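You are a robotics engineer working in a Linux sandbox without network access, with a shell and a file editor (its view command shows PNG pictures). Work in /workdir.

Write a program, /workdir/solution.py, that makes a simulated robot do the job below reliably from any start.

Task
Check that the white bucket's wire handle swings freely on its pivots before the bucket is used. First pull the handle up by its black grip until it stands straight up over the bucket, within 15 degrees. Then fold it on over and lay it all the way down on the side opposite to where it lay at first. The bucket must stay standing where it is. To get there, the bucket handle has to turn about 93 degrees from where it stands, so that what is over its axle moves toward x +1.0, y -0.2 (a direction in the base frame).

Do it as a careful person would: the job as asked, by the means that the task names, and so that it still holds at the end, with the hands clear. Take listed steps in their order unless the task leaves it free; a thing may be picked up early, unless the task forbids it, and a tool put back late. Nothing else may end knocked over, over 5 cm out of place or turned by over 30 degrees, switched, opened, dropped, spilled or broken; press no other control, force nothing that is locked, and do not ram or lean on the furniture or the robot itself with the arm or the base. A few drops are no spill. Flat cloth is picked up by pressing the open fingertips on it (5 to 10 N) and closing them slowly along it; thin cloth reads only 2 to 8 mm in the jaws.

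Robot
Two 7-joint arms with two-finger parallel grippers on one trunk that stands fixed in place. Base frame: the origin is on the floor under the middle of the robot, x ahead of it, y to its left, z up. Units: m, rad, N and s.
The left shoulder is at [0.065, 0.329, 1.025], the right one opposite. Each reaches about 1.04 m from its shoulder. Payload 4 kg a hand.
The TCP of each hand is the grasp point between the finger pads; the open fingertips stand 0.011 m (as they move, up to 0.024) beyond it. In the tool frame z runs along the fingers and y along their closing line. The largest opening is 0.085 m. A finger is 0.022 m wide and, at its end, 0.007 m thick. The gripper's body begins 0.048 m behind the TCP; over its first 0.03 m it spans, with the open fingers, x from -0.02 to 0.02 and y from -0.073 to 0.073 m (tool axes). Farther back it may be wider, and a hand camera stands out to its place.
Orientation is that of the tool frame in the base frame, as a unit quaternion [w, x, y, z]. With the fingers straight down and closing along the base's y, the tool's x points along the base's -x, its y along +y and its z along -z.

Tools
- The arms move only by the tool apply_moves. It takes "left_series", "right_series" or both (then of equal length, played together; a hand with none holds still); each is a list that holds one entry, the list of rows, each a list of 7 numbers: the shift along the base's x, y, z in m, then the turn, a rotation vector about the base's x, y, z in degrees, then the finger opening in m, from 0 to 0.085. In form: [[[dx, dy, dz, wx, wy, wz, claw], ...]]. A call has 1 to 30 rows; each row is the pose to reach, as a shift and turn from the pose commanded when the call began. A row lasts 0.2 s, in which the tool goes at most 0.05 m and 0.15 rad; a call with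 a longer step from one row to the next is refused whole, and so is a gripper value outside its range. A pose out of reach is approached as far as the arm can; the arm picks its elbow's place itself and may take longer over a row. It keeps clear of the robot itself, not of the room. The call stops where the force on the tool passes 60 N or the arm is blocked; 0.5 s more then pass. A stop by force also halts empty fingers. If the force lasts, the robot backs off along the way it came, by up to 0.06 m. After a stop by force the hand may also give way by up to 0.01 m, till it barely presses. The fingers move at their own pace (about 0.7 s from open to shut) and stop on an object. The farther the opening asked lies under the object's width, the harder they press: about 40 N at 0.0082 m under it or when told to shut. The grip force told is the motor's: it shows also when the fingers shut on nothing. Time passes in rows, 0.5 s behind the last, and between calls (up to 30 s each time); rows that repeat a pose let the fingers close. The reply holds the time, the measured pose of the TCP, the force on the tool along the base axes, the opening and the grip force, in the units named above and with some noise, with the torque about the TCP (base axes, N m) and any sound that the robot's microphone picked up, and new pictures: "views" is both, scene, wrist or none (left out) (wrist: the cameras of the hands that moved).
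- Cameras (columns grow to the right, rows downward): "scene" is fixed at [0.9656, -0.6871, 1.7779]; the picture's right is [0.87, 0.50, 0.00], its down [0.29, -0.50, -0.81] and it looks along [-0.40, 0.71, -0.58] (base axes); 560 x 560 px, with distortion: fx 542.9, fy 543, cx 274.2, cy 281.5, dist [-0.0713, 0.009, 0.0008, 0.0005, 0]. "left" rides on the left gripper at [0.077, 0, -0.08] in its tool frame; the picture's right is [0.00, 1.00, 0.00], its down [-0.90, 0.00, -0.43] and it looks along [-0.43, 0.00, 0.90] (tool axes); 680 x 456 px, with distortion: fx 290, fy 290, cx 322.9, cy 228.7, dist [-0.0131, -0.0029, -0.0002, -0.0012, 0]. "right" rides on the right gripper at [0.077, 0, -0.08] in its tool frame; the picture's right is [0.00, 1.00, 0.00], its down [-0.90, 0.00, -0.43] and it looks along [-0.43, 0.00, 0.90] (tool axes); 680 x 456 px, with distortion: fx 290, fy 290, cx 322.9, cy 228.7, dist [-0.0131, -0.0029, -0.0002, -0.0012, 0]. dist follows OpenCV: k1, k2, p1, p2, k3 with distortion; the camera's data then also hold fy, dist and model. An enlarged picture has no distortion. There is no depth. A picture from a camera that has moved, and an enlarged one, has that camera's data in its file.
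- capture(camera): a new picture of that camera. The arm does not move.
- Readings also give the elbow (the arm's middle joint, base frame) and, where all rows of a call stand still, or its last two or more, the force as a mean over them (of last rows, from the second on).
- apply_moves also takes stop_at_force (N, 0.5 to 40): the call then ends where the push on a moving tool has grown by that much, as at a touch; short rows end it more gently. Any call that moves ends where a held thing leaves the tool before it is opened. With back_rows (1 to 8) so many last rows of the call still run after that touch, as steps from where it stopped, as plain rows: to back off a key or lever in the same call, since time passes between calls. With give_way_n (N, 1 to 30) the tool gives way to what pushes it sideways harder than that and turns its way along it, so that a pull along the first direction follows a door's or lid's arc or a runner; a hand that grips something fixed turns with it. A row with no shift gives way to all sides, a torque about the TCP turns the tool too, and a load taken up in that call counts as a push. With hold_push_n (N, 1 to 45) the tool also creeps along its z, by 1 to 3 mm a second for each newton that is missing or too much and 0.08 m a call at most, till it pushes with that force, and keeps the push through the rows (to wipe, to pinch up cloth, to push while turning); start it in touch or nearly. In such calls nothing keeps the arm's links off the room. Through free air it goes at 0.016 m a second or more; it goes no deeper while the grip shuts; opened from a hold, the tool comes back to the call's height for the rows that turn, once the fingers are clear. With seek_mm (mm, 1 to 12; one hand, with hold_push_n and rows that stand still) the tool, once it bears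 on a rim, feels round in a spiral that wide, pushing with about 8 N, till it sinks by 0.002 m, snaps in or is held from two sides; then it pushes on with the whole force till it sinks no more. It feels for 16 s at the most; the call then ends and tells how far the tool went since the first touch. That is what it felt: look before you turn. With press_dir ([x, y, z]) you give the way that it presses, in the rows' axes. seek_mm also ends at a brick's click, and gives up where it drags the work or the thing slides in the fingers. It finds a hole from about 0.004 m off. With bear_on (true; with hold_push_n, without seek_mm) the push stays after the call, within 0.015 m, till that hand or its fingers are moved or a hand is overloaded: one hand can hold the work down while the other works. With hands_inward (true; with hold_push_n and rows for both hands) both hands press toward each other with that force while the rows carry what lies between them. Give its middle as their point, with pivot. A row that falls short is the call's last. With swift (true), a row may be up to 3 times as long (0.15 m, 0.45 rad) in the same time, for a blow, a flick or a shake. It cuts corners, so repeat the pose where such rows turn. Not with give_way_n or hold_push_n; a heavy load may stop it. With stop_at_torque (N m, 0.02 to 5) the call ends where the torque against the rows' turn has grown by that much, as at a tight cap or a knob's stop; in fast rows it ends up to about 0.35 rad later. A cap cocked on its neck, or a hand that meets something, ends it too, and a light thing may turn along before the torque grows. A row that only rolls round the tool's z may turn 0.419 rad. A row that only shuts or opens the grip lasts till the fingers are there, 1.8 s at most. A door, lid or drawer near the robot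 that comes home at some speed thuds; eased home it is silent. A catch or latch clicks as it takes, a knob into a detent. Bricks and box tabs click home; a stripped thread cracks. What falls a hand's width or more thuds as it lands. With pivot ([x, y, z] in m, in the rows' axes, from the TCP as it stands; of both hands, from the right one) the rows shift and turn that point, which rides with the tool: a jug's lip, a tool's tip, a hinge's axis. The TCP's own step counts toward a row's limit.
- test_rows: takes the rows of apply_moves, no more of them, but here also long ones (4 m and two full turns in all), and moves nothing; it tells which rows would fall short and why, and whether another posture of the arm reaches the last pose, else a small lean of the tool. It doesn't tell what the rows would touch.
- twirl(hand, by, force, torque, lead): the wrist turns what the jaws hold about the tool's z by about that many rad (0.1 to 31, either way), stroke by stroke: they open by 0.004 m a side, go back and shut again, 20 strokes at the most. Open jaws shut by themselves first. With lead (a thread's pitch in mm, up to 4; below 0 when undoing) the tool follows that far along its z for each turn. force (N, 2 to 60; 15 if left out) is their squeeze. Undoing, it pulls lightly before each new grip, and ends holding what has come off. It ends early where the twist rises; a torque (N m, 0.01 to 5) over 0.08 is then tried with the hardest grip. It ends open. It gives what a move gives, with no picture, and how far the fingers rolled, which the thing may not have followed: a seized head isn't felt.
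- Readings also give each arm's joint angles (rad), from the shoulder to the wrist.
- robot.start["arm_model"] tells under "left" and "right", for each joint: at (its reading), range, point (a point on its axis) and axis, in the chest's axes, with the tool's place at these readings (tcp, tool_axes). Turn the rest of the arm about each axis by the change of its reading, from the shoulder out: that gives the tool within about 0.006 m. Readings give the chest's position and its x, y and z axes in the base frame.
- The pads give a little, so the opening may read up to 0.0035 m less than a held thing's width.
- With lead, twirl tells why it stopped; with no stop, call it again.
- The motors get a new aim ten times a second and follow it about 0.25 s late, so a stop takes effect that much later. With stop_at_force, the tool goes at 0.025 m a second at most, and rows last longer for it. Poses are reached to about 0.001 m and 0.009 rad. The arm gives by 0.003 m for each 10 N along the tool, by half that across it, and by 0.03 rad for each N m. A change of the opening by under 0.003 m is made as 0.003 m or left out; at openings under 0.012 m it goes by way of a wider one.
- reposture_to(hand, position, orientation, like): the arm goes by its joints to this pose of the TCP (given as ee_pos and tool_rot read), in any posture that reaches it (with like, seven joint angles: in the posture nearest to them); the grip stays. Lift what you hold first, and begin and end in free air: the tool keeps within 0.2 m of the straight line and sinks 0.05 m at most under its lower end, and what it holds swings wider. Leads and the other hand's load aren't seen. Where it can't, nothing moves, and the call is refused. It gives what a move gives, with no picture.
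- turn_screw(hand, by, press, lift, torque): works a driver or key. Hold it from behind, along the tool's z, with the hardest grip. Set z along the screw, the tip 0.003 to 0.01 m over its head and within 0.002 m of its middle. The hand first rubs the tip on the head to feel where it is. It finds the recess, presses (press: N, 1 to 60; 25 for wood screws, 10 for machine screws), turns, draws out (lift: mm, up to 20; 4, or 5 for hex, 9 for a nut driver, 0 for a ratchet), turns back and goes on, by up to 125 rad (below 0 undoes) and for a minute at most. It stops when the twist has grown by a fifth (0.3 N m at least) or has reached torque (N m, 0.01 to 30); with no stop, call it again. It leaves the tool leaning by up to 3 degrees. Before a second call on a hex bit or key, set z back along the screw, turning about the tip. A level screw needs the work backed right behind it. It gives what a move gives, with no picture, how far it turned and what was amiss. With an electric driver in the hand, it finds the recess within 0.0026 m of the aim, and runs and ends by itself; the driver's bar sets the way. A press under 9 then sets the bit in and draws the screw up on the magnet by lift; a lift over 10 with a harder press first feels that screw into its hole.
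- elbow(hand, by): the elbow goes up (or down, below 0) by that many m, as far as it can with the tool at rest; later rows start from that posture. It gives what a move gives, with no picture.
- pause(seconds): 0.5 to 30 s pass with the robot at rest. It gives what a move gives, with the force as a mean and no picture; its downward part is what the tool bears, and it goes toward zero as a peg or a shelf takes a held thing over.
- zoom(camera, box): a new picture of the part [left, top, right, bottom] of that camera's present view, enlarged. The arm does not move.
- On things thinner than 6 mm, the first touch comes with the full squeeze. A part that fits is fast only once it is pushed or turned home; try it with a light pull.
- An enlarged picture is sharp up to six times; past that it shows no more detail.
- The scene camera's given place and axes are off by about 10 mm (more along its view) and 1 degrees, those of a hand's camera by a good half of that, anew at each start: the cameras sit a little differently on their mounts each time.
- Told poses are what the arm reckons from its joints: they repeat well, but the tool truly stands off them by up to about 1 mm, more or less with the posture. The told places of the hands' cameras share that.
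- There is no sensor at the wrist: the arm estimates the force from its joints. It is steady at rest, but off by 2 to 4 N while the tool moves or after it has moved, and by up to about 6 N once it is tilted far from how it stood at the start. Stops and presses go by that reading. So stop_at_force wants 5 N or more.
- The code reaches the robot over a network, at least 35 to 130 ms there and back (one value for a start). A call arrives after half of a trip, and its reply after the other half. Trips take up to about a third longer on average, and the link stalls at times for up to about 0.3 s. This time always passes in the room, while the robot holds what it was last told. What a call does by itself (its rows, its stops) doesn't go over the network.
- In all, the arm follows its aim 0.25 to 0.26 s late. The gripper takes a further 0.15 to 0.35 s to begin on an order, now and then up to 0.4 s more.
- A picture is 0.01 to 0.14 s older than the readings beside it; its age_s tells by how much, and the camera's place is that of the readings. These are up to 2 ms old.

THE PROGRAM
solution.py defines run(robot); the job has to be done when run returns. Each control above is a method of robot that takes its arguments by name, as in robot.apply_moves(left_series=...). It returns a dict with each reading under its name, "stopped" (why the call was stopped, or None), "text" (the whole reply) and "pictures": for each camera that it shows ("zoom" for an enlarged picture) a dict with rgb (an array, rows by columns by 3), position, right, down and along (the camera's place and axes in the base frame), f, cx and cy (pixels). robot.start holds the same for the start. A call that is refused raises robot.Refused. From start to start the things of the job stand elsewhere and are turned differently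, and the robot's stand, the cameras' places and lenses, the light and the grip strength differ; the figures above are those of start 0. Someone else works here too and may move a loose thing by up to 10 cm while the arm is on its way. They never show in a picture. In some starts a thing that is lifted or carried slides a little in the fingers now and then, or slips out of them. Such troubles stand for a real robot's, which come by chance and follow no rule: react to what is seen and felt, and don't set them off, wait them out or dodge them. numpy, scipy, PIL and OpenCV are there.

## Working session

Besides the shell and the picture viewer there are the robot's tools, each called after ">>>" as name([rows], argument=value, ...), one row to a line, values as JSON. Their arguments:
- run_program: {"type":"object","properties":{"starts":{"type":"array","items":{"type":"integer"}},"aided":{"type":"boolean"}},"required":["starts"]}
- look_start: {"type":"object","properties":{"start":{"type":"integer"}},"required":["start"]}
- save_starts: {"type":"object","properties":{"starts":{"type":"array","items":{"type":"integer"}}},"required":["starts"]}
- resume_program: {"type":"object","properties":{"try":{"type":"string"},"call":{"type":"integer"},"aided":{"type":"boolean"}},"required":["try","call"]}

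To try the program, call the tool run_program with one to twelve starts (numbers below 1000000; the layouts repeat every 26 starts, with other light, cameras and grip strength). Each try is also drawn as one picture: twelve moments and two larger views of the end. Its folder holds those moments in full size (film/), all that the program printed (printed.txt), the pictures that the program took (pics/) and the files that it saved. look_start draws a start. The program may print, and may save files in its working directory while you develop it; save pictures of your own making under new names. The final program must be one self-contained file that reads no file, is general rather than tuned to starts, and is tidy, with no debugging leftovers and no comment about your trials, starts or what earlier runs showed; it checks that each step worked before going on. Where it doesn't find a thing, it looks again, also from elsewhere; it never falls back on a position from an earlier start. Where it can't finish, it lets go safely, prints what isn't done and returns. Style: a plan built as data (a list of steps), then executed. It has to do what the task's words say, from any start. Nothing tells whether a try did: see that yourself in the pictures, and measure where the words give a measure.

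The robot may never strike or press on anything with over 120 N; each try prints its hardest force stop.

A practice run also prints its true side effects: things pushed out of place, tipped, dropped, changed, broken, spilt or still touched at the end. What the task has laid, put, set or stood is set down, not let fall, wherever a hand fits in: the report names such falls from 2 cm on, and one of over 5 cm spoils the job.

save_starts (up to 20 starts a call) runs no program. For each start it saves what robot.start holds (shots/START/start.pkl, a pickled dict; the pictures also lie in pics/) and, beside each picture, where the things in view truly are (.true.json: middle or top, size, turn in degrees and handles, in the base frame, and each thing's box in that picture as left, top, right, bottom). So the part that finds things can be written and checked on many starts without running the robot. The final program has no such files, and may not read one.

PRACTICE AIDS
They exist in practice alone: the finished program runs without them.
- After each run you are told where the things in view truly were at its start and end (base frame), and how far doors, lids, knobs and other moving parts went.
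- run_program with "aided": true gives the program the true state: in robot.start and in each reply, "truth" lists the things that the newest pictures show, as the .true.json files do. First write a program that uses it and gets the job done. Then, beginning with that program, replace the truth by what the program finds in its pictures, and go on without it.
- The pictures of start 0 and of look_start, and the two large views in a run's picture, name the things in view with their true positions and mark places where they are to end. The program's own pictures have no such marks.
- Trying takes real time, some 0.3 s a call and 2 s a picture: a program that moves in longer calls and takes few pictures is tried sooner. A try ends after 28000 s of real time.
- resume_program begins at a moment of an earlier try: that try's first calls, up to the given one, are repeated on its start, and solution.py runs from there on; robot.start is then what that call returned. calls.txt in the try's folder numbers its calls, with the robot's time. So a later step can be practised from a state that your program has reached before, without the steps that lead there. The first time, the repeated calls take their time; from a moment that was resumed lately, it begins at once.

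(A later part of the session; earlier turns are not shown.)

```bash
cd /workdir; cat src/b2_model.py src/b3_eyes.py src/c_plan.py
```

```text
# Edges of an open finger against the room, in mm in the tool frame: from, to, number of points.
FINGER_EDGES = (((10.0, -49.0, 9.7), (9.4, -43.5, 10.3), 4), ((7.2, -43.3, 12.2), (-4.7, -43.2, 12.1), 6),
                ((-11.3, -43.1, 4.6), (-11.4, -43.2, -24.0), 14), ((-10.8, -43.6, -26.2), (-10.7, -46.0, -26.4), 2),
                ((6.9, -56.6, -23.2), (6.7, -56.7, -9.7), 8), ((6.2, -70.3, -33.2), (6.7, -65.5, -31.9), 4))
# Circles on the bucket: radius, height and the radius of their rounding.
CREST, SKIRT = (0.1362, 0.0192, 0.0013), (0.1386, 0.0077, 0.0)
LEDGE, HEEL = (0.133, 0.0112, 0.0), (0.1015, -0.2421, 0.002)
# The grip's outline along its axis: distance from the middle, radius.
BARREL = ((0.0, 0.0102), (0.040, 0.0088), (0.044, 0.0053))
# The spout, opposite the handle's first side: distances from its middle, and how far it stands out there.
SPOUT = (0.0, 0.05), (0.012, 0.0)


def in_sight(eye, points, balls):
    """Which points no ball (x, y, z, radius) hides from the eye."""
    reach = np.linalg.norm(points - eye, axis=1, keepdims=True)
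    rays, centres = (points - eye) / reach, balls[:, :3] - eye
    nearest = np.clip(rays @ centres.T, 0, reach)[..., None] * rays[:, None]
    return (np.linalg.norm(nearest - centres, axis=-1) > balls[:, 3]).all(axis=1)


def finger_outline(view):
    points = np.concatenate([np.linspace(a, b, n) for a, b, n in FINGER_EDGES]) / 1000
    tangents = np.concatenate([[unit(np.subtract(b, a))] * n for a, b, n in FINGER_EDGES])
    both = Outline(np.r_[points, points * [1, -1, 1]], np.r_[tangents, tangents * [-1, 1, -1]],
                   *np.ones((2, 2 * len(points)), bool))
    return both.placed(view.tool.place, view.tool.axes)


# The outlines below are in the bucket's frame, as seen from `eye`, with the handle at `angle`.

def circle_outline(eye, circle, side, step, nearness):
    """The upper (side 1) or lower (-1) edge of a circle, over a range from far (-1) to near (1)."""
    radius, height, rounding = circle
    bearings = np.arange(0, 360, step)
    out = np.column_stack([cos(bearings), sin(bearings), np.zeros(len(bearings))])
    points, tangents = radius * out + height * UP, np.cross(UP, out)
    normals = np.cross(eye - points, tangents)
    normals *= side * np.sign(normals[:, 2:]) / np.linalg.norm(normals, axis=1, keepdims=True)
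    near = (out @ eye - LIP_OUTSIDE) / np.linalg.norm(eye[:2])
    edge = Outline(points + rounding * normals, -side * tangents, near > 0, np.zeros(len(near), bool))
    return edge[(near > nearness[0]) & (near < nearness[1])]


def round_outline(eye, step):
    return (circle_outline(eye, CREST, 1, step, (-2, -0.12)) + circle_outline(eye, CREST, 1, step, (0.12, 1))
            + circle_outline(eye, SKIRT, -1, step, (0.12, 1)) + circle_outline(eye, HEEL, -1, 2 * step, (0.2, 1)))


def rough_outline(eye, angle, step=4):
    """What shows however the bucket is turned."""
    ledge = circle_outline(eye, LEDGE, -1, step, (-2, -0.6))
    return round_outline(eye, step) + replace(ledge, signed=~ledge.signed)


def body_outline(eye, angle):
    """The body's sharp edges, without the spout and what the grip hides; none for an eye level with the rim."""
    edges = round_outline(eye, 4)
    spout = (edges.points[:, 0] < -cos(30) * LIP_OUTSIDE) & (edges.points[:, 2] > 0)
    grip = np.array([[ARC * cos(angle), y, ARC * sin(angle), 0.014] for y in np.linspace(-0.04, 0.04, 6)])
    return edges[in_sight(eye, edges.points, grip) & ~spout & (eye[2] > LIP_TOP + 0.02)]


def grip_outline(eye, angle, count=48):
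    """The grip's silhouette, without what the body hides."""
    middle, around = ARC * np.array([cos(angle), 0, sin(angle)]), np.arange(0, 360, 10)
    ring = np.column_stack([cos(around), np.zeros(len(around)), sin(around)])
    hull = middle + np.concatenate([radius * ring + [0, way * along, 0] for along, radius in BARREL for way in (1, -1)])
    local = (hull - eye) @ tool_axes(middle - eye, np.array([0.3, 0.5, 0.8]))
    flat = local[:, :2] / local[:, 2:]
    order = cv2.convexHull(flat.astype(np.float32), returnPoints=False)[:, 0]
    order = np.r_[order, order[0]]
    way = np.r_[0, np.cumsum(np.linalg.norm(np.diff(flat[order], axis=0), axis=1))]
    at = np.linspace(0, way[-1], count, endpoint=False)
    leg = np.searchsorted(way, at, side="right") - 1
    tangents = hull[order[leg + 1]] - hull[order[leg]]
    points = hull[order[leg]] + tangents * ((at - way[leg]) / (way[leg + 1] - way[leg]))[:, None]
    x, y, z = np.linspace(points, eye, 200)[1:].T
    body = np.interp(z, [FOOT, 0.004, 0.005, LIP_TOP], [0.105, 0.132, 0.139, 0.139], left=0, right=0)
    spout = np.interp(np.abs(y), *SPOUT) * (x < 0) * (z > 0.005)
    edges = Outline(points, tangents / np.linalg.norm(tangents, axis=1, keepdims=True), *np.ones((2, count), bool))
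    return edges[(np.hypot(x, y) >= body + spout).all(axis=1)]


def whole_outline(eye, angle):
    return body_outline(eye, angle) + grip_outline(eye, angle)


def grid(*counts):
    return np.array(list(itertools.product(*(range(-n, n + 1) for n in counts))), float)


class Eyes:
    """Finds the bucket in pictures, and learns on the way how the cameras sit on their mounts."""
    SPREAD = np.array([[0.012, 0.012, 0.016, 0.018, 0.018, 0.018]] + 2 * [[0.004, 0.004, 0.007, 0.007, 0.007, 0.007]])

    def __init__(self):
        self.mounts = dict(zip(CAMERAS, np.zeros((3, 6))))
        self.finger_views = {}

    def calibrate(self, view):
        """Learn a hand camera's mount from its own open fingers, if they show clearly."""
        outline, shifts = finger_outline(view), grid(16, 16, 9) * [0.001, 0.001, 0.0025]
        scores = view.contrast(outline.placed(-(shifts @ view.axes.T)[:, None]), np.zeros(6), 2).mean(axis=1)
        if scores.max() > 0.7:
            mount = np.r_[shifts[scores.argmax()], 0, 0, 0]
            for reach in (4, 2):
                edges = view.edges(outline, mount, reach)
                mount = least_squares(lambda m: np.r_[view.misfit(outline.points, m, edges), m / self.SPREAD[1]],
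                                      mount, loss="soft_l1", x_scale=1e-3).x
            self.mounts[view.camera], self.finger_views[view.camera] = mount, view

    def visible(self, view, bucket, shape):
        """As much of an outline as a view should show."""
        mount = self.mounts[view.camera]
        outline = shape((view.eye(mount) - bucket.centre) @ bucket.axes, bucket.angle)
        points = outline.placed(bucket.centre, bucket.axes).points
        return outline[in_sight(view.eye(mount), points, view.blockers) & view.shows(view.pixels(points, mount))]

    def match(self, views, bucket, shape, shifts=np.zeros((1, 3)), width=1.5):
        """The shift of the bucket that best lays an outline on the pictures' edges."""
        origins = bucket.centre + shifts[:, None]
        contrasts = np.hstack([view.contrast(self.visible(view, bucket, shape).placed(origins, bucket.axes),
                                             self.mounts[view.camera], width) for view in views])
        scores = contrasts.sum(axis=1) / max(contrasts.shape[1], 30)
        return Match(scores.max(), replace(bucket, centre=bucket.centre + shifts[scores.argmax()]))

    def spot(self, view, bucket, shape, steps=(8, 8, 8)):
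        """The bucket by one view alone, within so many pixel-sized steps of a guess: up, across and in depth."""
        sight = bucket.centre - view.place
        step = 1.2 * np.linalg.norm(sight) / view.focal[0] * np.array([1, 1, np.linalg.norm(sight) / ARC])
        return self.match([view], bucket, shape, grid(*steps) * step @ tool_axes(sight, UP).T)

    def search(self, view, zone):
        """The likeliest bucket with its centre in a box, still without its heading."""
        mount, lines, found = self.mounts[view.camera], view.lines(), [np.empty((0, 4))]
        step = np.degrees(4 / view.focal[0])
        dips, distances = (g.ravel() for g in np.meshgrid(np.arange(8, 70, step), 0.35 * 1.04 ** np.arange(40)))
        for bearing in np.degrees(np.arctan2(view.axes[1, 2], view.axes[0, 2])) + np.arange(-45, 45, step):
            rays = np.column_stack([cos(bearing) * cos(dips), sin(bearing) * cos(dips), -sin(dips)])
            centres = view.place + distances[:, None] * rays
            centres = centres[np.all((centres > zone[0]) & (centres < zone[1]), axis=1)]
            centres = centres[view.shows(view.pixels(centres, mount), 20)]
            if len(centres):
                outline = rough_outline(view.place - centres.mean(axis=0), FIRST_REST, step=10)
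                at, normal = view.across(outline.placed(centres[:, None]), mount)
                shown = view.shows(at)
                column, row = np.where(shown[..., None], at + 0.5, 0).astype(int).T
                along = (lines[row, column].T * (normal @ [1, -1j]) ** 2).real
                found.append(np.c_[(along * shown).mean(axis=1), centres])
        found = np.concatenate(found)
        centres, matches = found[np.argsort(-found[:, 0]), 1:], []
        while len(centres) and len(matches) < 4:
            matches.append(self.spot(view, Bucket(centres[0], 0.0), rough_outline))
            centres = centres[np.linalg.norm(view.pixels(centres, mount) - view.pixels(centres[0], mount), axis=1) > 20]
        return max(matches, default=Match(0.0, None))

    def pair_up(self, view, bucket, shape, reach):
        """(view, points in the bucket's frame, the edges found near them)."""
        outline = self.visible(view, bucket, shape)
        edges = view.edges(outline.placed(bucket.centre, bucket.axes), self.mounts[view.camera], reach)
        return view, outline.points, edges

    def fit(self, sightings, shape):
        """One bucket, and the mounts, to suit several (view, bucket as that view alone has it)."""
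        last = sightings[-1][1]

        def unpack(x):
            return (replace(last, centre=last.centre + x[:3], heading=last.heading + np.degrees(x[3])),
                    dict(zip(CAMERAS, x[4:].reshape(3, 6))))

        def misfits(x):
            bucket, mounts = unpack(x)
            axes = bucket.axes
            return np.concatenate([v.misfit(bucket.centre + p @ axes.T, mounts[v.camera], e) for v, p, e in on_bucket]
                                  + [1.5 * v.misfit(p, mounts[v.camera], e) for v, p, e in on_fingers]
                                  + [x[3:4] / 0.2, x[4:] / self.SPREAD.ravel()])

        x = np.r_[np.zeros(4), np.ravel([self.mounts[camera] for camera in CAMERAS])]
        on_fingers = [(view, finger_outline(view).points, view.edges(finger_outline(view), self.mounts[camera], 2))
                      for camera, view in self.finger_views.items()]
        for reach in (3, 3, 2):
            on_bucket = [self.pair_up(view, guess, shape, reach) for view, guess in sightings]
            x = least_squares(misfits, x, loss="soft_l1", x_scale=1e-3, max_nfev=25).x
            fitted, self.mounts = unpack(x)
            sightings = [(view, fitted) for view, _ in sightings]
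        return fitted

    def track(self, views, bucket):
        """The bucket after it may have slid a little on the counter."""
        def misfits(shift):
            return np.concatenate([v.misfit(bucket.centre + [*shift, 0] + p @ bucket.axes.T, self.mounts[v.camera], e)
                                   for v, p, e in pairs] + [shift / 0.003])

        bucket = self.match(views, bucket, body_outline, grid(20, 20, 0) * 0.0015, width=2.5).bucket
        for reach in (4, 3, 2):
            pairs = [self.pair_up(view, bucket, body_outline, reach) for view in views]
            shift = least_squares(misfits, np.zeros(2), loss="soft_l1", x_scale=1e-3).x
            bucket = replace(bucket, centre=bucket.centre + [*shift, 0])
        return self.match(views, bucket, body_outline)

    def find_grip(self, views, buckets):
        """The one among these buckets whose grip the views show best, give or take a few mm."""
        shifts = grid(2, 2, 0) * 0.0012
        return max(Match(self.match(views, b, grip_outline, shifts, width=2).score, b) for b in buckets)
# ---------------------------------------------------------------- where the hands go

def lookout(hand, place, centre):
    """The pose that puts a hand's camera at one of the LOOKOUTS, facing the bucket."""
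    camera = np.array(place) * [1, 1 if hand == "left" else -1, 1] + centre[2] * UP
    sight = unit(centre - camera)
    axes = tool_axes(turn(unit(np.cross(sight, UP)), 25) @ sight, UP)
    return Pose(camera - axes @ HAND_CAMERA, axes)


@dataclass(frozen=True)
class Carry:
    """How the carrier comes at the grip: skewed off the spoke and, once it holds it, pitched down."""
    hand: str
    skew: float
    pitch: float
    camera_side: int

    def pose(self, bucket, angle, depth, opening, pitch=0.0):
        """The lower pad against the grip, its leading corner `depth` past the grip's axis."""
        tilt = turn(bucket.axle, pitch)
        along = bucket.axle * sin(self.skew) - bucket.first_side * cos(self.skew)
        axes = tilt @ tool_axes(along, self.camera_side * np.cross(UP, along))
        past = (depth - PAD_HALF * abs(sin(self.skew))) / cos(self.skew)
        aim = bucket.grip(angle) - 0.015 * sin(self.skew) * bucket.axle
        rise = max(0.0, opening / 2 - GRIP_RADIUS) * (tilt @ UP)
        return Pose(aim + rise + axes[:, 2] * (past - fingertip(opening)), axes, opening)

    def waiting(self, bucket):
        return self.pose(bucket, bucket.angle - 3, SHALLOW, OPEN, self.pitch).drawn_back(0.05)

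    def parked(self, bucket, height=0.15):
        return self.waiting(bucket).shifted(height * cos(bucket.angle) * UP)

    def scooping(self, bucket):
        """The lower finger goes under the grip and lifts it. It holds back while it passes the lip, and
        goes deeper only once the handle is steep enough for the grip to slide on it."""
        angles = np.arange(FIRST_REST - 3, LIFTED + 1, 1.5)
        depths = np.interp(angles, [0, 8, 27, LIFTED], [SHALLOW, BARELY, BARELY, DEEP])
        return [self.pose(bucket, angle, depth, OPEN) for angle, depth in zip(angles, depths)]

    def narrowing(self, bucket):
        return [self.pose(bucket, LIFTED, DEEP, opening) for opening in np.linspace(OPEN, 0.026, 16)]

    def holding(self, bucket, angle, opening=PINCH):
        """The hand keeps a little low at the top, so as not to lift the bucket, and after it follows
        the grip, which rolls deeper into the fingers."""
        sag = SAG * np.interp(angle, [45, 75, 120, 150], [0, 1, 1, 0])
        depth = DEEP + np.interp(angle, [UPRIGHT, 135], [0, 0.005])
        pitch = np.interp(angle, [LIFTED, UPRIGHT], [0, self.pitch])
        return self.pose(bucket, angle, depth, opening, pitch).shifted(-sag * bucket.spoke(angle))

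    def swinging(self, bucket, start, end, opening=PINCH):
        return [self.holding(bucket, a, opening) for a in np.linspace(start, end, 2 + int(abs(end - start) / 2.5))]

    def cleared(self, bucket):
        return self.holding(bucket, HAND_OVER, LOOSE).drawn_back(0.08).shifted(0.03 * UP)

    def route(self, bucket):
        swing = [self.holding(bucket, angle) for angle in np.linspace(bucket.angle, HAND_OVER, 9)]
        return [self.parked(bucket), self.waiting(bucket), *swing, self.cleared(bucket)]


@dataclass(frozen=True)
class Help:
    """Where the helper's lower fingertip meets the wire: `round_by` degrees from the grip."""
    hand: str
    side: int
    round_by: float
    slant: float
    pitch: float = 10.0

    def outward(self, bucket):
        return self.side * bucket.axle * sin(self.round_by) - bucket.first_side * cos(self.round_by)

    def wire_height(self, angle):
        return ARC * cos(self.round_by) * sin(angle) - WIRE_RADIUS

    def pose(self, bucket, radius, height):
        """The inner corner of the lower pad at this radius, and this height over the axle."""
        out = self.outward(bucket)
        onward = self.side * np.cross(out, UP)
        level = onward * cos(self.slant) - out * sin(self.slant)
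        along = level * cos(self.pitch) - UP * sin(self.pitch)
        axes = tool_axes(along, out * cos(self.slant) + onward * sin(self.slant))
        above = UP * cos(self.pitch) + level * sin(self.pitch)
        corner = bucket.centre + radius * out + height * UP
        return Pose(corner + PAD_HALF * axes[:, 0] - fingertip(OPEN) * along + OPEN / 2 * above, axes)

    def under_wire(self, bucket, angle, nudge):
        """The corner moves with its spot on the wire; at the hand-over it is `nudge` inside the lip's edge."""
        drift = ARC * cos(self.round_by) * (cos(angle) - cos(HAND_OVER)) * bucket.first_side
        return self.pose(bucket, LIP_OUTSIDE - nudge, self.wire_height(angle)).shifted(drift)

    def waiting(self, bucket):
        return self.pose(bucket, LIP_OUTSIDE + 0.04, LIP_TOP).drawn_back(0.06)

    def parked(self, bucket):
        return self.waiting(bucket).drawn_back(0.06).shifted(0.12 * UP)

    def route(self, bucket):
        return [self.parked(bucket), self.waiting(bucket), self.pose(bucket, LIP_OUTSIDE, LIP_TOP),
                self.pose(bucket, LIP_OUTSIDE + 0.015, -0.015)]


class Arm:
    """Kinematics of one arm, from the model that the robot gives."""
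    HAND_BALLS = np.array([[0, 0, -0.06, 0.045], [0, 0, -0.13, 0.045], [0, 0, -0.19, 0.046],
                           [0, 0, -0.25, 0.046], [0.077, 0, -0.095, 0.03]])
    RADII = np.r_[HAND_BALLS[:, 3], np.full(9, 0.055)]

    def __init__(self, start, hand):
        model = start["arm_model"][hand]
        chest, chest_axes = np.array(start["chest position"]), np.array(start["chest axes"]).T
        self.at, self.range = np.array(model["at"]), np.array(model["range"])
        self.points = chest + np.array(model["point"]) @ chest_axes.T
        self.axes = np.array([unit(chest_axes @ a) for a in model["axis"]])
        self.tcp = chest + chest_axes @ model["tcp"]
        self.tool = Rotation.from_matrix(chest_axes @ np.array(model["tool_axes"]).T).as_matrix()
        self.shoulder = self.points[1]
        self.hand_length = np.linalg.norm(self.points[5] - self.tcp)
        self.reach = sum(np.linalg.norm(self.points[i + 2] - self.points[i]) for i in (1, 3))

    def forward(self, joints):
        """The tool's pose, and each joint's place and axis."""
        rot, shift = np.eye(3), np.zeros(3)
        points, axes = np.empty((7, 3)), np.empty((7, 3))
        for i, change in enumerate(joints - self.at):
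            points[i], axes[i] = rot @ self.points[i] + shift, rot @ self.axes[i]
            rot = rot @ cv2.Rodrigues(self.axes[i] * change)[0]
            shift = points[i] - rot @ self.points[i]
        return Pose(rot @ self.tcp + shift, rot @ self.tool), points, axes

    def solve(self, goal, joints):
        """Joint angles for a pose, sought from the given ones; None if there are none."""
        for _ in range(30):
            now, points, axes = self.forward(joints)
            error = np.r_[goal.place - now.place, 0.3 * cv2.Rodrigues(goal.axes @ now.axes.T)[0][:, 0]]
            if np.linalg.norm(error) < 5e-4:
                return joints
            jacobian = np.r_[np.cross(axes, now.place - points).T, 0.3 * axes.T]
            step = jacobian.T @ np.linalg.solve(jacobian @ jacobian.T + 1e-4 * np.eye(6), error)
            joints = np.clip(joints + step * min(1, 0.4 / np.abs(step).max()), *self.range.T)
        return None

    def balls(self, joints):
        """Centres of the balls (of RADII) that cover the hand, forearm and upper arm."""
        tool, points, _ = self.forward(joints)
        return np.r_[tool.place + self.HAND_BALLS[:, :3] @ tool.axes.T,
                     np.linspace(points[5], points[3], 5), np.linspace(points[3], points[1], 5)[1:]]

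    def blockers(self, joints, tool, own_camera):
        """Balls (x, y, z, radius) over as much of the arm as can be in a camera's way."""
        y = tool.opening / 2 + 0.005
        fingers = np.array([ball for s in (1, -1) for ball in
                            [(0, s * y, z, 0.016) for z in np.array([-0.003, -0.019, -0.035]) + fingertip(tool.opening)]
                            + [(0, s * (y / 2 + 0.035), z, 0.028) for z in (-0.04, -0.06)]])
        fingers = np.c_[tool.place + fingers[:, :3] @ tool.axes.T, fingers[:, 3]]
        return fingers if own_camera else np.r_[fingers, np.c_[self.balls(joints), self.RADII + 0.005]]

    def follow(self, route, joints):
        """The postures along a route from a first guess; None if it can't be followed."""
        postures = []
        for goal in route:
            joints = self.solve(goal, joints)
            if joints is None or (postures and np.abs(joints - postures[-1]).max() > 1.0):
                return None
            postures.append(joints)
        return np.array(postures)

    def ease(self, postures, bucket):
        """Up to 1: how far postures keep from joint ends, a straight wrist, bucket, counter and trunk."""
        balls = np.array([self.balls(q) for q in postures])
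        off = balls - bucket.centre
        beside = np.linalg.norm(off[..., :2], axis=-1) - LIP_OUTSIDE
        room = np.hypot(np.maximum(beside, 0), np.maximum(off[..., 2] - LIP_TOP, 0)) - self.RADII
        return min(1.0, np.minimum(postures - self.range[:, 0], self.range[:, 1] - postures).min() / 0.45,
                   np.abs(postures[:, 5]).min() / 0.4, room.min() / 0.012,
                   (off[:, :10, 2] - FOOT - 0.10).min() / 0.12,
                   (np.linalg.norm(balls[..., :2], axis=-1).min() - 0.12) / 0.08)

    def easiest(self, route, bucket):
        """(ease, postures) of the best way found to follow a route; (0, None) if there is none."""
        best = 0.0, None
        wrists = [p.place - self.hand_length * p.axes[:, 2] for p in route]
        if np.linalg.norm(np.array(wrists) - self.shoulder, axis=1).max() > self.reach - 0.005:
            return best
        for swivel, roll, bend in itertools.product((0.0, -0.7, 0.7), (-1.2, 1.2), (-1.0, 1.0)):
            postures = self.follow(route, np.array([-swivel, 0.5, swivel, 1.5, roll, bend, 0.0]))
            ease = 0.0 if postures is None else self.ease(postures, bucket)
            if ease > best[0]:
                best = ease, postures
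            if ease >= 1:
                break
        return best


def choose_holds(arms, bucket):
    """The best pair of ways for carrier and helper, each with the posture that it begins in."""
    def rated(ways, cost):
        found = []
        for way in ways:
            ease, postures = arms[way.hand].easiest(way.route(bucket), bucket)
            if ease > 0.2:
                balls = np.array([arms[way.hand].balls(q) for q in postures])
                found.append((ease - cost(way), way, postures[0], balls))
        return found

    def gap(a, b):
        return (np.linalg.norm(a[:, None, :, None] - b[None, :, None], axis=-1)
                - Arm.RADII[:, None] - Arm.RADII).min()

    carries = rated([Carry(*c) for c in itertools.product(HANDS, (0, -15, 15, -30, 30, -42, 42), (26, 14), (1, -1))],
                    lambda c: (c.skew / 60) ** 2 + (26 - c.pitch) / 120)
    helps = rated([Help(*h) for h in itertools.product(HANDS, (1, -1), (48, 55), (22, 35, 50))],
                  lambda h: (h.round_by - 48) / 60 + abs(h.slant - 35) / 200)
    pairs = []
    for (merit_a, carry, first_a, balls_a), (merit_b, help_, first_b, balls_b) in itertools.product(carries, helps):
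        if carry.hand != help_.hand:
            apart = min(gap(balls_a, balls_b[:2]), gap(balls_a[-2:], balls_b))
            if apart > 0.02:
                pairs.append((merit_a + merit_b + min(apart, 0.07) / 0.1, carry, first_a, help_, first_b))
    return max(pairs, key=lambda p: p[0])[1:] if pairs else None
```

```bash
cd /workdir; cat src/b_see.py; cat src/x_dev.py; cat src/y_faults.py src/z1.py src/z2.py src/z_exp.py; ls runs | tail -5
```

```text
# ---------------------------------------------------------------- seeing

class View:
    """One picture, freed of distortion, with its camera and the balls that cover the arms.

    A hand's camera is placed from its `tool`, so that what it finds suits the poses given to that arm.
    """

    def __init__(self, camera, picture, blockers, tool=None):
        self.camera, self.blockers, self.tool = camera, blockers, tool
        self.place = tool.place + tool.axes @ HAND_CAMERA if tool else np.array(picture["position"], float)
        self.axes = np.column_stack([unit(picture[name]) for name in ("right", "down", "along")])
        self.focal = np.array([picture["f"], picture.get("fy", picture["f"])])
        self.middle = np.array([picture["cx"], picture["cy"]])
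        lens = np.r_[np.c_[np.diag(self.focal), self.middle], [[0, 0, 1]]]
        grey = np.asarray(picture["rgb"], np.float32).mean(axis=2)
        grey = cv2.undistort(grey, lens, np.array(picture.get("dist", np.zeros(5)), float))
        self.grey = cv2.GaussianBlur(grey, (0, 0), 0.8)
        self.black = 0.55 * np.percentile(self.grey, 95)

    def eye(self, mount):
        return self.place + self.axes @ mount[:3]

    def pixels(self, points, mount):
        """`mount` is how the camera truly sits: a shift and a rotation vector in its own axes."""
        local = (points - self.eye(mount)) @ (self.axes @ cv2.Rodrigues(mount[3:])[0])
        return local[..., :2] / np.maximum(local[..., 2:], 1e-3) * self.focal + self.middle

    def shows(self, pixels, margin=4):
        return np.all((pixels > margin) & (pixels < np.array(self.grey.shape[::-1]) - 1 - margin), axis=-1)

    def shade(self, pixels):
        return map_coordinates(self.grey, [pixels[..., 1], pixels[..., 0]], order=1, mode="nearest")

    def across(self, outline, mount):
        """Where an outline's points show, and the unit step toward their brighter side."""
        at = self.pixels(outline.points, mount)
        along = self.pixels(outline.points + 1e-3 * outline.tangents, mount) - at
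        along /= np.linalg.norm(along, axis=-1, keepdims=True) + 1e-9
        return at, np.stack([along[..., 1], -along[..., 0]], axis=-1)

    def contrast(self, outline, mount, width):
        """From -1 to 1 for each point: how clearly an edge runs there, give or take `width` pixels."""
        at, normal = self.across(outline, mount)
        bright, dark = self.shade(at + width * normal), self.shade(at - width * normal)
        step = np.tanh((bright - dark) / (bright + dark + 20) / 0.04)
        plausible = self.shows(at) & ((dark < np.maximum(self.black, 0.68 * bright)) | ~outline.black)
        return np.where(outline.signed, step, np.abs(step)) * plausible

    def edges(self, outline, mount, reach):
        """For each point the nearest clear edge within `reach` pixels: (pixel, normal, found)."""
        at, normal = self.across(outline, mount)
        offsets = np.arange(-reach - 1, reach + 1.01, 0.5)
        line = at[:, None] + offsets[:, None] * normal[:, None]
        beside = 1.5 * normal[:, None, ::-1] * [1, -1]
        profile = sum(self.shade(line + k * beside) for k in (-1, 0, 1)) / 3
        slope = np.gradient(profile, 0.5, axis=1) / (profile.mean(axis=1, keepdims=True) + 10)
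        slope = np.where(outline.signed[:, None], slope, np.abs(slope))
        before, here, after = slope[:, :-2], slope[:, 1:-1], slope[:, 2:]
        peaks = np.where((here >= before) & (here > after) & (here > 0.008), here, 0)
        rows, best = np.arange(len(at)), (np.sqrt(peaks) * np.exp(-(offsets[1:-1] / reach) ** 2)).argmax(axis=1)
        before, here, after = before[rows, best], here[rows, best], after[rows, best]
        offset = offsets[1:-1][best] + 0.25 * (after - before) / np.maximum(2 * here - before - after, 1e-9)
        found = (peaks[rows, best] > 0) & self.shows(at, reach + 2)
        return at + np.where(found, offset, 0)[:, None] * normal, normal, found

    def misfit(self, points, mount, edges):
        pixels, normals, found = edges
        return ((self.pixels(points, mount) - pixels) * normals).sum(axis=1) * found / 0.7

    def lines(self):
        """For each pixel the way that edges face around it, as a complex number of twice that angle."""
        down, right = np.gradient(self.grey)
        slope = (right + 1j * down) / (self.grey + 10)
        facing = slope ** 2 / (np.abs(slope) ** 2 + 0.012 ** 2)
        return cv2.GaussianBlur(facing.real, (0, 0), 2) + 1j * cv2.GaussianBlur(facing.imag, (0, 0), 2)


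@dataclass(frozen=True)
class Outline:
    """Points on edges. Where `signed`, the picture is darker right of the tangent; where `black`, much darker."""
    points: np.ndarray
    tangents: np.ndarray
    signed: np.ndarray
    black: np.ndarray

    def __add__(self, other):
        return Outline(*map(np.concatenate, zip(vars(self).values(), vars(other).values())))

    def __getitem__(self, keep):
        return Outline(*(values[keep] for values in vars(self).values()))

    def placed(self, origin, axes=np.eye(3)):
        return replace(self, points=origin + self.points @ axes.T, tangents=self.tangents @ axes.T)


@dataclass(frozen=True, order=True)
class Match:
    """A bucket, and from -1 to 1 how well pictures show it so."""
    score: float
    bucket: Bucket = field(compare=False)


# ================= development wrapper (not part of the final program)
import pickle, time
LOG, DEV = [], dict(label="start")
ERRS = {}
_run = run


class Spy:
    def __init__(self, robot):
        self.robot, self.start, self.Refused, self.last = robot, robot.start, robot.Refused, robot.start
        self.note(robot.start)

    def note(self, got):
        for t in got.get("truth", []):
            if t["name"] == "bucket handle":
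                v = np.array(t["handles"][0]) - t["pivot"]
                head = np.degrees(np.arctan2(v[1], v[0])) + (180 if t["now"] < 0 else 0)
                if abs(t["now"]) < 45:
                    head = DEV["truth"].heading
                DEV["truth"] = Bucket(np.array(t["pivot"]), head % 360, 90 - t["now"])
                DEV.setdefault("first", DEV["truth"])
            if t["name"] == "bucket":
                DEV["tilt"] = t["tilt"]

    def capture(self, camera):
        got = self.robot.capture(camera=camera)
        self.note(got)
        p = dict(got["pictures"][camera]); p["rgb"] = cv2.imencode(".png", p["rgb"])[1]
        b = DEV.get("truth", Bucket(np.zeros(3), 0))
        LOG.append(dict(label=DEV["label"], camera=camera, pic=p, reading={k: v for k, v in self.last.items() if k not in ("pictures", "arm_model")},
                        centre=b.centre, heading=b.heading, angle=b.angle))
        return got

    def __getattr__(self, name):
        def call(**k):
            self.last = getattr(self.robot, name)(**k)
            if self.last.get("stopped"):
                print("   STOP", self.last["stopped"][:70])
            return self.last
        return call


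def tell(job, what, b, extra=""):
    r = job.rig.robot.last
    text = f"{what:8s} t{r['clock']:.0f}"
    if "truth" in DEV and b is not None:
        T = DEV["truth"]
        text += " err %.1f %.1f %.1f h%.1f" % (*(1000 * (b.centre - T.centre)), (b.heading - T.heading + 180) % 360 - 180)
        text += " a %.0f/%.1f moved %.0f %.0f %.0f tilt %s" % (b.angle, T.angle, *(1000 * (T.centre - DEV["first"].centre)), DEV["tilt"])
    elif b is not None:
        text += " at %.4f %.4f %.4f h%.1f a%.0f" % (*b.centre, b.heading, b.angle)
    print(text, extra)


def wrap(cls, name, after):
    inner = getattr(cls, name)
    def outer(self, *a, **k):
        out = inner(self, *a, **k)
        after(self, out, *a)
        return out
    setattr(cls, name, outer)


SC = []
wrap(Eyes, "track", lambda s, m, *a: SC.append(m.score))
wrap(Eyes, "find_grip", lambda s, m, *a: SC.append(m.score))
wrap(Eyes, "search", lambda s, m, *a: SC.append(m.score))
def scores():
    out = " ".join(f"{s:.2f}" for s in SC); SC.clear(); return out
wrap(Job, "locate", lambda job, b, *a: tell(job, DEV["label"][:8], b[0], scores()))
wrap(Job, "measure", lambda job, b, *a: print("   angle", b, scores()))
wrap(Job, "turn_to", lambda job, _, a: print("   pinch", a, *[job.rig.reading[job.carry.hand + k] for k in ("_gripper_width", "_finger_force")]))


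def labelled(f):
    def step(job):
        DEV["label"], DEV["job"] = f.__name__, job
        f(job)
        if f.__name__ in ("survey", "approach"):
            tell(job, f.__name__, job.bucket, scores() + ("" if job.carry is None else f" {list(vars(job.carry).values())} {list(vars(job.help).values())[:4]}"))
        if f.__name__ in HOOKS:
            HOOKS[f.__name__](job)
    return step


HOOKS = {}
PLAN = [Step(n, labelled(f)) for n, f in PLAN]


def run(robot):
    try:
        _run(Spy(robot))
    finally:
        pickle.dump(LOG, open("log.pkl", "wb"))
        pickle.dump(DEV["job"].eyes.mounts, open("mounts.pkl", "wb"))
        pickle.dump({k: v for k, v in robot.start.items() if k != "pictures"}, open("start.pkl", "wb"))


_match = Eyes.match
def _m(self, views, bucket, shape, *a, **k):
    out = _match(self, views, bucket, shape, *a, **k)
    if shape is body_outline and len(views) == 3 and not a and k.get("width") == 2:
        SC.append(out.score)
    return out
Eyes.match = _m


PIVOTS = {0: [0.768, 0.006], 1: [0.666, 0.011], 2: [0.716, 0.018], 3: [0.662, 0.098], 4: [0.753, 0.044], 5: [0.763, -0.039], 6: [0.776, 0.126], 7: [0.722, 0.111], 8: [0.748, -0.04], 9: [0.74, 0.038], 10: [0.726, -0.059], 11: [0.699, 0.137], 12: [0.72, -0.106], 13: [0.72, -0.002], 14: [0.712, 0.232], 15: [0.732, -0.058], 16: [0.758, -0.066], 17: [0.696, 0.027], 18: [0.741, 0.163], 19: [0.726, 0.175], 20: [0.691, -0.006], 21: [0.744, -0.048], 22: [0.712, 0.033], 23: [0.779, 0.116], 24: [0.758, 0.008], 25: [0.778, 0.007]}
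_plain = run


def once(f):
    done = []
    def g(job):
        if not done:
            done.append(1); f(job)
    return g


def offset(along=0.0, side=0.0, up=0.0):
    def f(job):
        b = job.bucket
        job.bucket = replace(b, centre=b.centre + along * b.first_side + side * b.axle + up * UP)
    return once(f)


def offset_z(up):
    """a height error that the pictures don't reveal"""
    def f(job):
        grip, pose = Bucket.grip, Help.pose
        Bucket.grip = lambda s, a: grip(s, a) + up * UP
        Help.pose = lambda s, b, r, h: pose(s, b, r, h + up)
    return once(f)


def slip_at(angle):
    def f(job):
        job.turn_to(angle)
        a = job.rig.aim[job.carry.hand]
        wide = replace(a, opening=0.085)
        job.rig.move(job.carry.hand, *[wide] * 8)
        job.rig.move(job.carry.hand, *[a] * 8)
        job.turn_to(90 if angle < 90 else 158)
    return once(f)


def loose_at(angle):
    """the pinch is reported lost although the grip is still between the fingers"""
    def f(job):
        job.turn_to(angle)
        job.rig.move(job.carry.hand, *[job.carry.holding(job.bucket, angle, 0.025)] * 4)
        raise Setback("(injected loose)")
    return once(f)


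def fail(job):
    raise Setback("(injected)")


def no_helper(job):
    Help.outward_ = Help.outward
    pose = Help.pose
    Help.pose = lambda s, b, r, h: pose(s, b, r + 0.02, h)


def run(robot):
    t = [t for t in robot.start["truth"] if t["name"] == "bucket handle"][0]
    layout = min(PIVOTS, key=lambda i: np.linalg.norm(np.array(PIVOTS[i]) - t["pivot"][:2]))
    name, hooks = FAULTS(layout)
    print("FAULT", name)
    HOOKS.update(hooks)
    _plain(robot)
def FAULTS(i):
    return {
        0: ("survey off 12 along", dict(survey=offset(along=0.012))),
        1: ("survey off -7 along", dict(survey=offset(along=-0.007))),
        2: ("survey off 70 side", dict(survey=offset(side=0.07))),
        3: ("slip at 65", dict(take_grip=slip_at(65))),
        4: ("slip at 120", dict(stand_upright=slip_at(120))),
        5: ("loose at 70", dict(take_grip=loose_at(70))),
        6: ("loose at 130", dict(stand_upright=loose_at(130))),
        7: ("approach off -30", dict(approach=offset(along=-0.03))),
        8: ("fail while pinched", dict(take_grip=once(fail))),
        9: ("approach off 10 side", dict(approach=offset(side=0.01, along=-0.008))),
        10: ("fail after fold", dict(fold_over=once(fail))),
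        22: ("loose at 50", dict(take_grip=loose_at(50))),
    }[i]


def _after_view(rig, v, camera):
    if camera in HANDS:
        a = rig.aim[camera]
        cam = v.place - v.axes @ HAND_CAMERA.axes.T @ HAND_CAMERA.place
        print("  ", camera, "read-aim", np.round(1000 * (rig.pose(camera).place - a.place), 1), "cam-aim", np.round(1000 * (cam - a.place), 1),
              "rot cam-aim", np.round(1000 * Rotation.from_matrix(v.axes @ HAND_CAMERA.axes.T @ a.axes.T).as_rotvec(), 1))
wrap(Rig, "view", _after_view)
def run(robot):
    hand = "left"
    def go(dz, opening, n, dx=0.0):
        t = go.t
        r = robot.apply_moves(views="none", left_series=[[[dx, 0, dz, 0, 0, 0, opening]] * n])
        go.t = r["clock"]
        return "%.1f/%.4f/%.1f" % (r["clock"] - t, r[hand + "_gripper_width"], r[hand + "_finger_force"])
    go.t = robot.start["clock"]
    for asked in (0.0202, 0.020, 0.0197, 0.0194, 0.019, 0.0187, 0.0184, 0.018, 0.0175, 0.017, 0.016, 0.014):
        print(asked, go(-0.0028, asked, 6), go(0.0005, asked, 2), go(-0.0005, asked, 2), go(0.0028, 0.026, 6, -0.001))
033_start2062
034_start2062
035_start2062
036_start2062
037_start2062
```

```bash
cd /workdir; grep -l -E "pinch .* (4[0-9]|3[0-9]|2[0-9])\.[0-9]+$" runs/*/printed.txt runs/*/*/printed.txt 2>/dev/null | head; ls runs | wc -l; ls runs | grep 2062; for f in runs/*2062/printed.txt; do echo == $f; head -30 $f | cut -c1-170; done 2>/dev/null | head -90
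```

```text
runs/032_start2062/printed.txt
147
032_start2062
033_start2062
034_start2062
035_start2062
036_start2062
037_start2062
== runs/032_start2062/printed.txt
FAULT fail while pinched
survey   t29 err -1.5 3.2 0.5 h-0.1 a -3/-3.0 moved 0 0 0 tilt 0 0.85 0.85 0.79 0.78 0.86
approach t63 err -0.6 -0.9 -0.2 h-0.4 a -3/-3.0 moved 0 0 0 tilt 0 0.89 0.89 0.89 ['left', 0, 26, 1] ['right', -1, 48, 22]
take_gri t66 err -0.8 -1.1 -0.2 h-0.4 a -3/-3.0 moved 0 0 0 tilt 0 0.90
take_gri t74 err -0.3 -0.8 -0.2 h-0.2 a 42/41.5 moved 0 0 0 tilt 0 0.87
Could not take the handle by its grip: (injected).
   pinch 42.0 0.0204 4.2
survey   t110 err -0.2 0.6 0.2 h0.0 a -3/-3.0 moved -13 3 0 tilt 0 0.86 0.85 0.86 0.78 0.87 ['left', 0, 26, 1] ['right', -1, 48, 22]
approach t137 err -0.4 -0.9 0.0 h-0.2 a -3/-3.0 moved -13 3 0 tilt 0 0.89 0.90 0.90 ['left', 0, 26, 1] ['right', -1, 48, 22]
take_gri t140 err -1.1 -0.7 0.0 h-0.2 a -3/-3.0 moved -13 3 0 tilt 0 0.91
take_gri t148 err -0.7 -0.5 0.0 h-0.6 a 42/41.9 moved -13 3 0 tilt 0 0.90
   pinch 90.0 0.0204 43.2
stand_up t159 err -6.5 -1.9 -4.0 h-0.6 a 90/72.5 moved 27 -6 4 tilt 1 0.56
   pinch 90.0 0.0204 43.0
Could not stand the handle upright: the pictures don't show the bucket standing where it should.
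   pinch 42.0 0.0204 43.0
survey   t202 err 0.3 -0.1 0.1 h0.6 a -3/-3.0 moved 1 -2 0 tilt 0 0.36 0.48 0.84 0.83 0.80 0.77 0.83 ['left', 0, 26, 1] ['right', -1, 48, 22]
approach t237 err -0.3 -0.5 -0.2 h0.1 a -3/-3.0 moved 1 -2 0 tilt 0 0.89 0.89 0.89 ['left', 0, 26, 1] ['right', -1, 48, 22]
take_gri t240 err -0.4 0.1 -0.2 h0.1 a -3/-3.0 moved 1 -2 0 tilt 0 0.89
take_gri t248 err -0.3 0.4 -0.2 h0.3 a 42/41.6 moved 1 -2 0 tilt 0 0.88
   STOP stopped in row 5 (left hand): the held thing left the tool; the comman
   pinch 90.0 0.0204 7.3
stand_up t260 err 0.1 -0.4 -0.2 h0.3 a 90/88.8 moved 0 0 0 tilt 0 0.87
   STOP stopped in row 22 (left hand): the held thing left the tool; the comma
   pinch 158.0 0.02 6.2
hand_ove t276 err -0.8 -0.7 -0.2 h-0.6 a 158/158.2 moved 0 -1 0 tilt 0 0.65
hand_ove t282 err -1.6 -0.0 -0.2 h-0.1 a 158/152.7 moved -1 1 0 tilt 0 0.74
   angle 152.0 0.85
lay_down t301 err -0.5 -1.1 -0.2 h1.3 a 183/183.0 moved -3 3 0 tilt 0 0.86
   angle 183.0 0.89
== runs/033_start2062/printed.txt
start 151.2 0.0256 0.0 [-1.0, -4.4, -4.2] None
clock: 151.2
left_ee_pos: [0.6191, -0.0106, 1.2443]
left_tool_rot: [0.555, 0.555, 0.439, 0.438]
left_contact_force: [-1.0, -4.4, -4.2]
left_wrist_torque: [-0.03, -0.72, 0.67]
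left_gripper_width: 0.0256
left_finger_force: 0.0
left_joint angles: [0.29, 0.361, -0.67, 1.895, -0.845, -0.99, -0.733]
left_elbow: [0.201, 0.2951, 1.42]
right_ee_pos: [0.7529, -0.2941, 1.3497]
right_tool_rot: [-0.605, 0.724, -0.255, 0.214]
right_contact_force: [1.7, 3.8, -1.3]
right_wrist_torque: [-0.22, 0.23, 0.48]
right_gripper_width: 0.0853
right_finger_force: 0.0
right_joint angles: [-0.611, 0.618, -0.52, 0.909, -1.028, 1.127, -0.202]
right_elbow: [0.254, -0.473, 1.3691]
left joints allow a turn about the tool's z of: [4.014, -4.538]
chest position: [-0.0, -0.0, 1.0247]
chest axes: [[1.0, 0.0, 0.0], [0.0, 1.0, 0.0], [0.0, 0.0, 1.0]]
pinch 153.1 0.0204 4.9 [-0.4, -4.2, -5.1] None
clock: 153.1
left_ee_pos: [0.6196, -0.0107, 1.245]
left_tool_rot: [0.554, 0.556, 0.439, 0.438]
left_contact_force: [-0.4, -4.2, -5.1]
left_mean force: [-0.3, -4.31, -4.89]
left_wrist_torque: [-0.05, -0.65, 0.64]
left_gripper_width: 0.0204
left_finger_force: 4.9
== runs/034_start2062/printed.txt
start 152.9 0.0204 5.2 [-1.8, -3.9, -1.9] None
clock: 152.9
left_ee_pos: [0.6185, -0.0104, 1.2426]
left_tool_rot: [0.555, 0.555, 0.438, 0.438]
left_contact_force: [-1.8, -3.9, -1.9]
left_mean force: [-1.56, -3.72, -2.15]
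left_wrist_torque: [-0.02, -0.67, 0.61]
left_gripper_width: 0.0204
left_finger_force: 5.2
left_joint angles: [0.291, 0.365, -0.67, 1.901, -0.84, -0.998, -0.74]
left_elbow: [0.2021, 0.2939, 1.419]
right_ee_pos: [0.7526, -0.2941, 1.3497]
right_tool_rot: [-0.605, 0.724, -0.255, 0.214]
right_contact_force: [1.6, 3.9, -1.3]
right
pause 154.4 0.0204 4.8 [-1.8, -4.0, -1.9] None
same 155.8 0.0204 5.3 [-1.7, -4.0, -2.0] None
open 157.6 0.026 0.0 [0.5, -3.4, -3.6] None
pinch 159.7 0.0204 4.2 [0.1, -3.8, -3.3] None
== runs/035_start2062/printed.txt
start 157.7 0.0204 5.1 [-1.1, -2.5, -2.3] None
clock: 157.7
left_ee_pos: [0.7247, -0.035, 1.2936]
left_tool_rot: [0.417, 0.665, 0.525, 0.329]
left_contact_force: [-1.1, -2.5, -2.3]
left_wrist_torque: [0.17, -0.55, 0.42]
left_gripper_width: 0.0204
```

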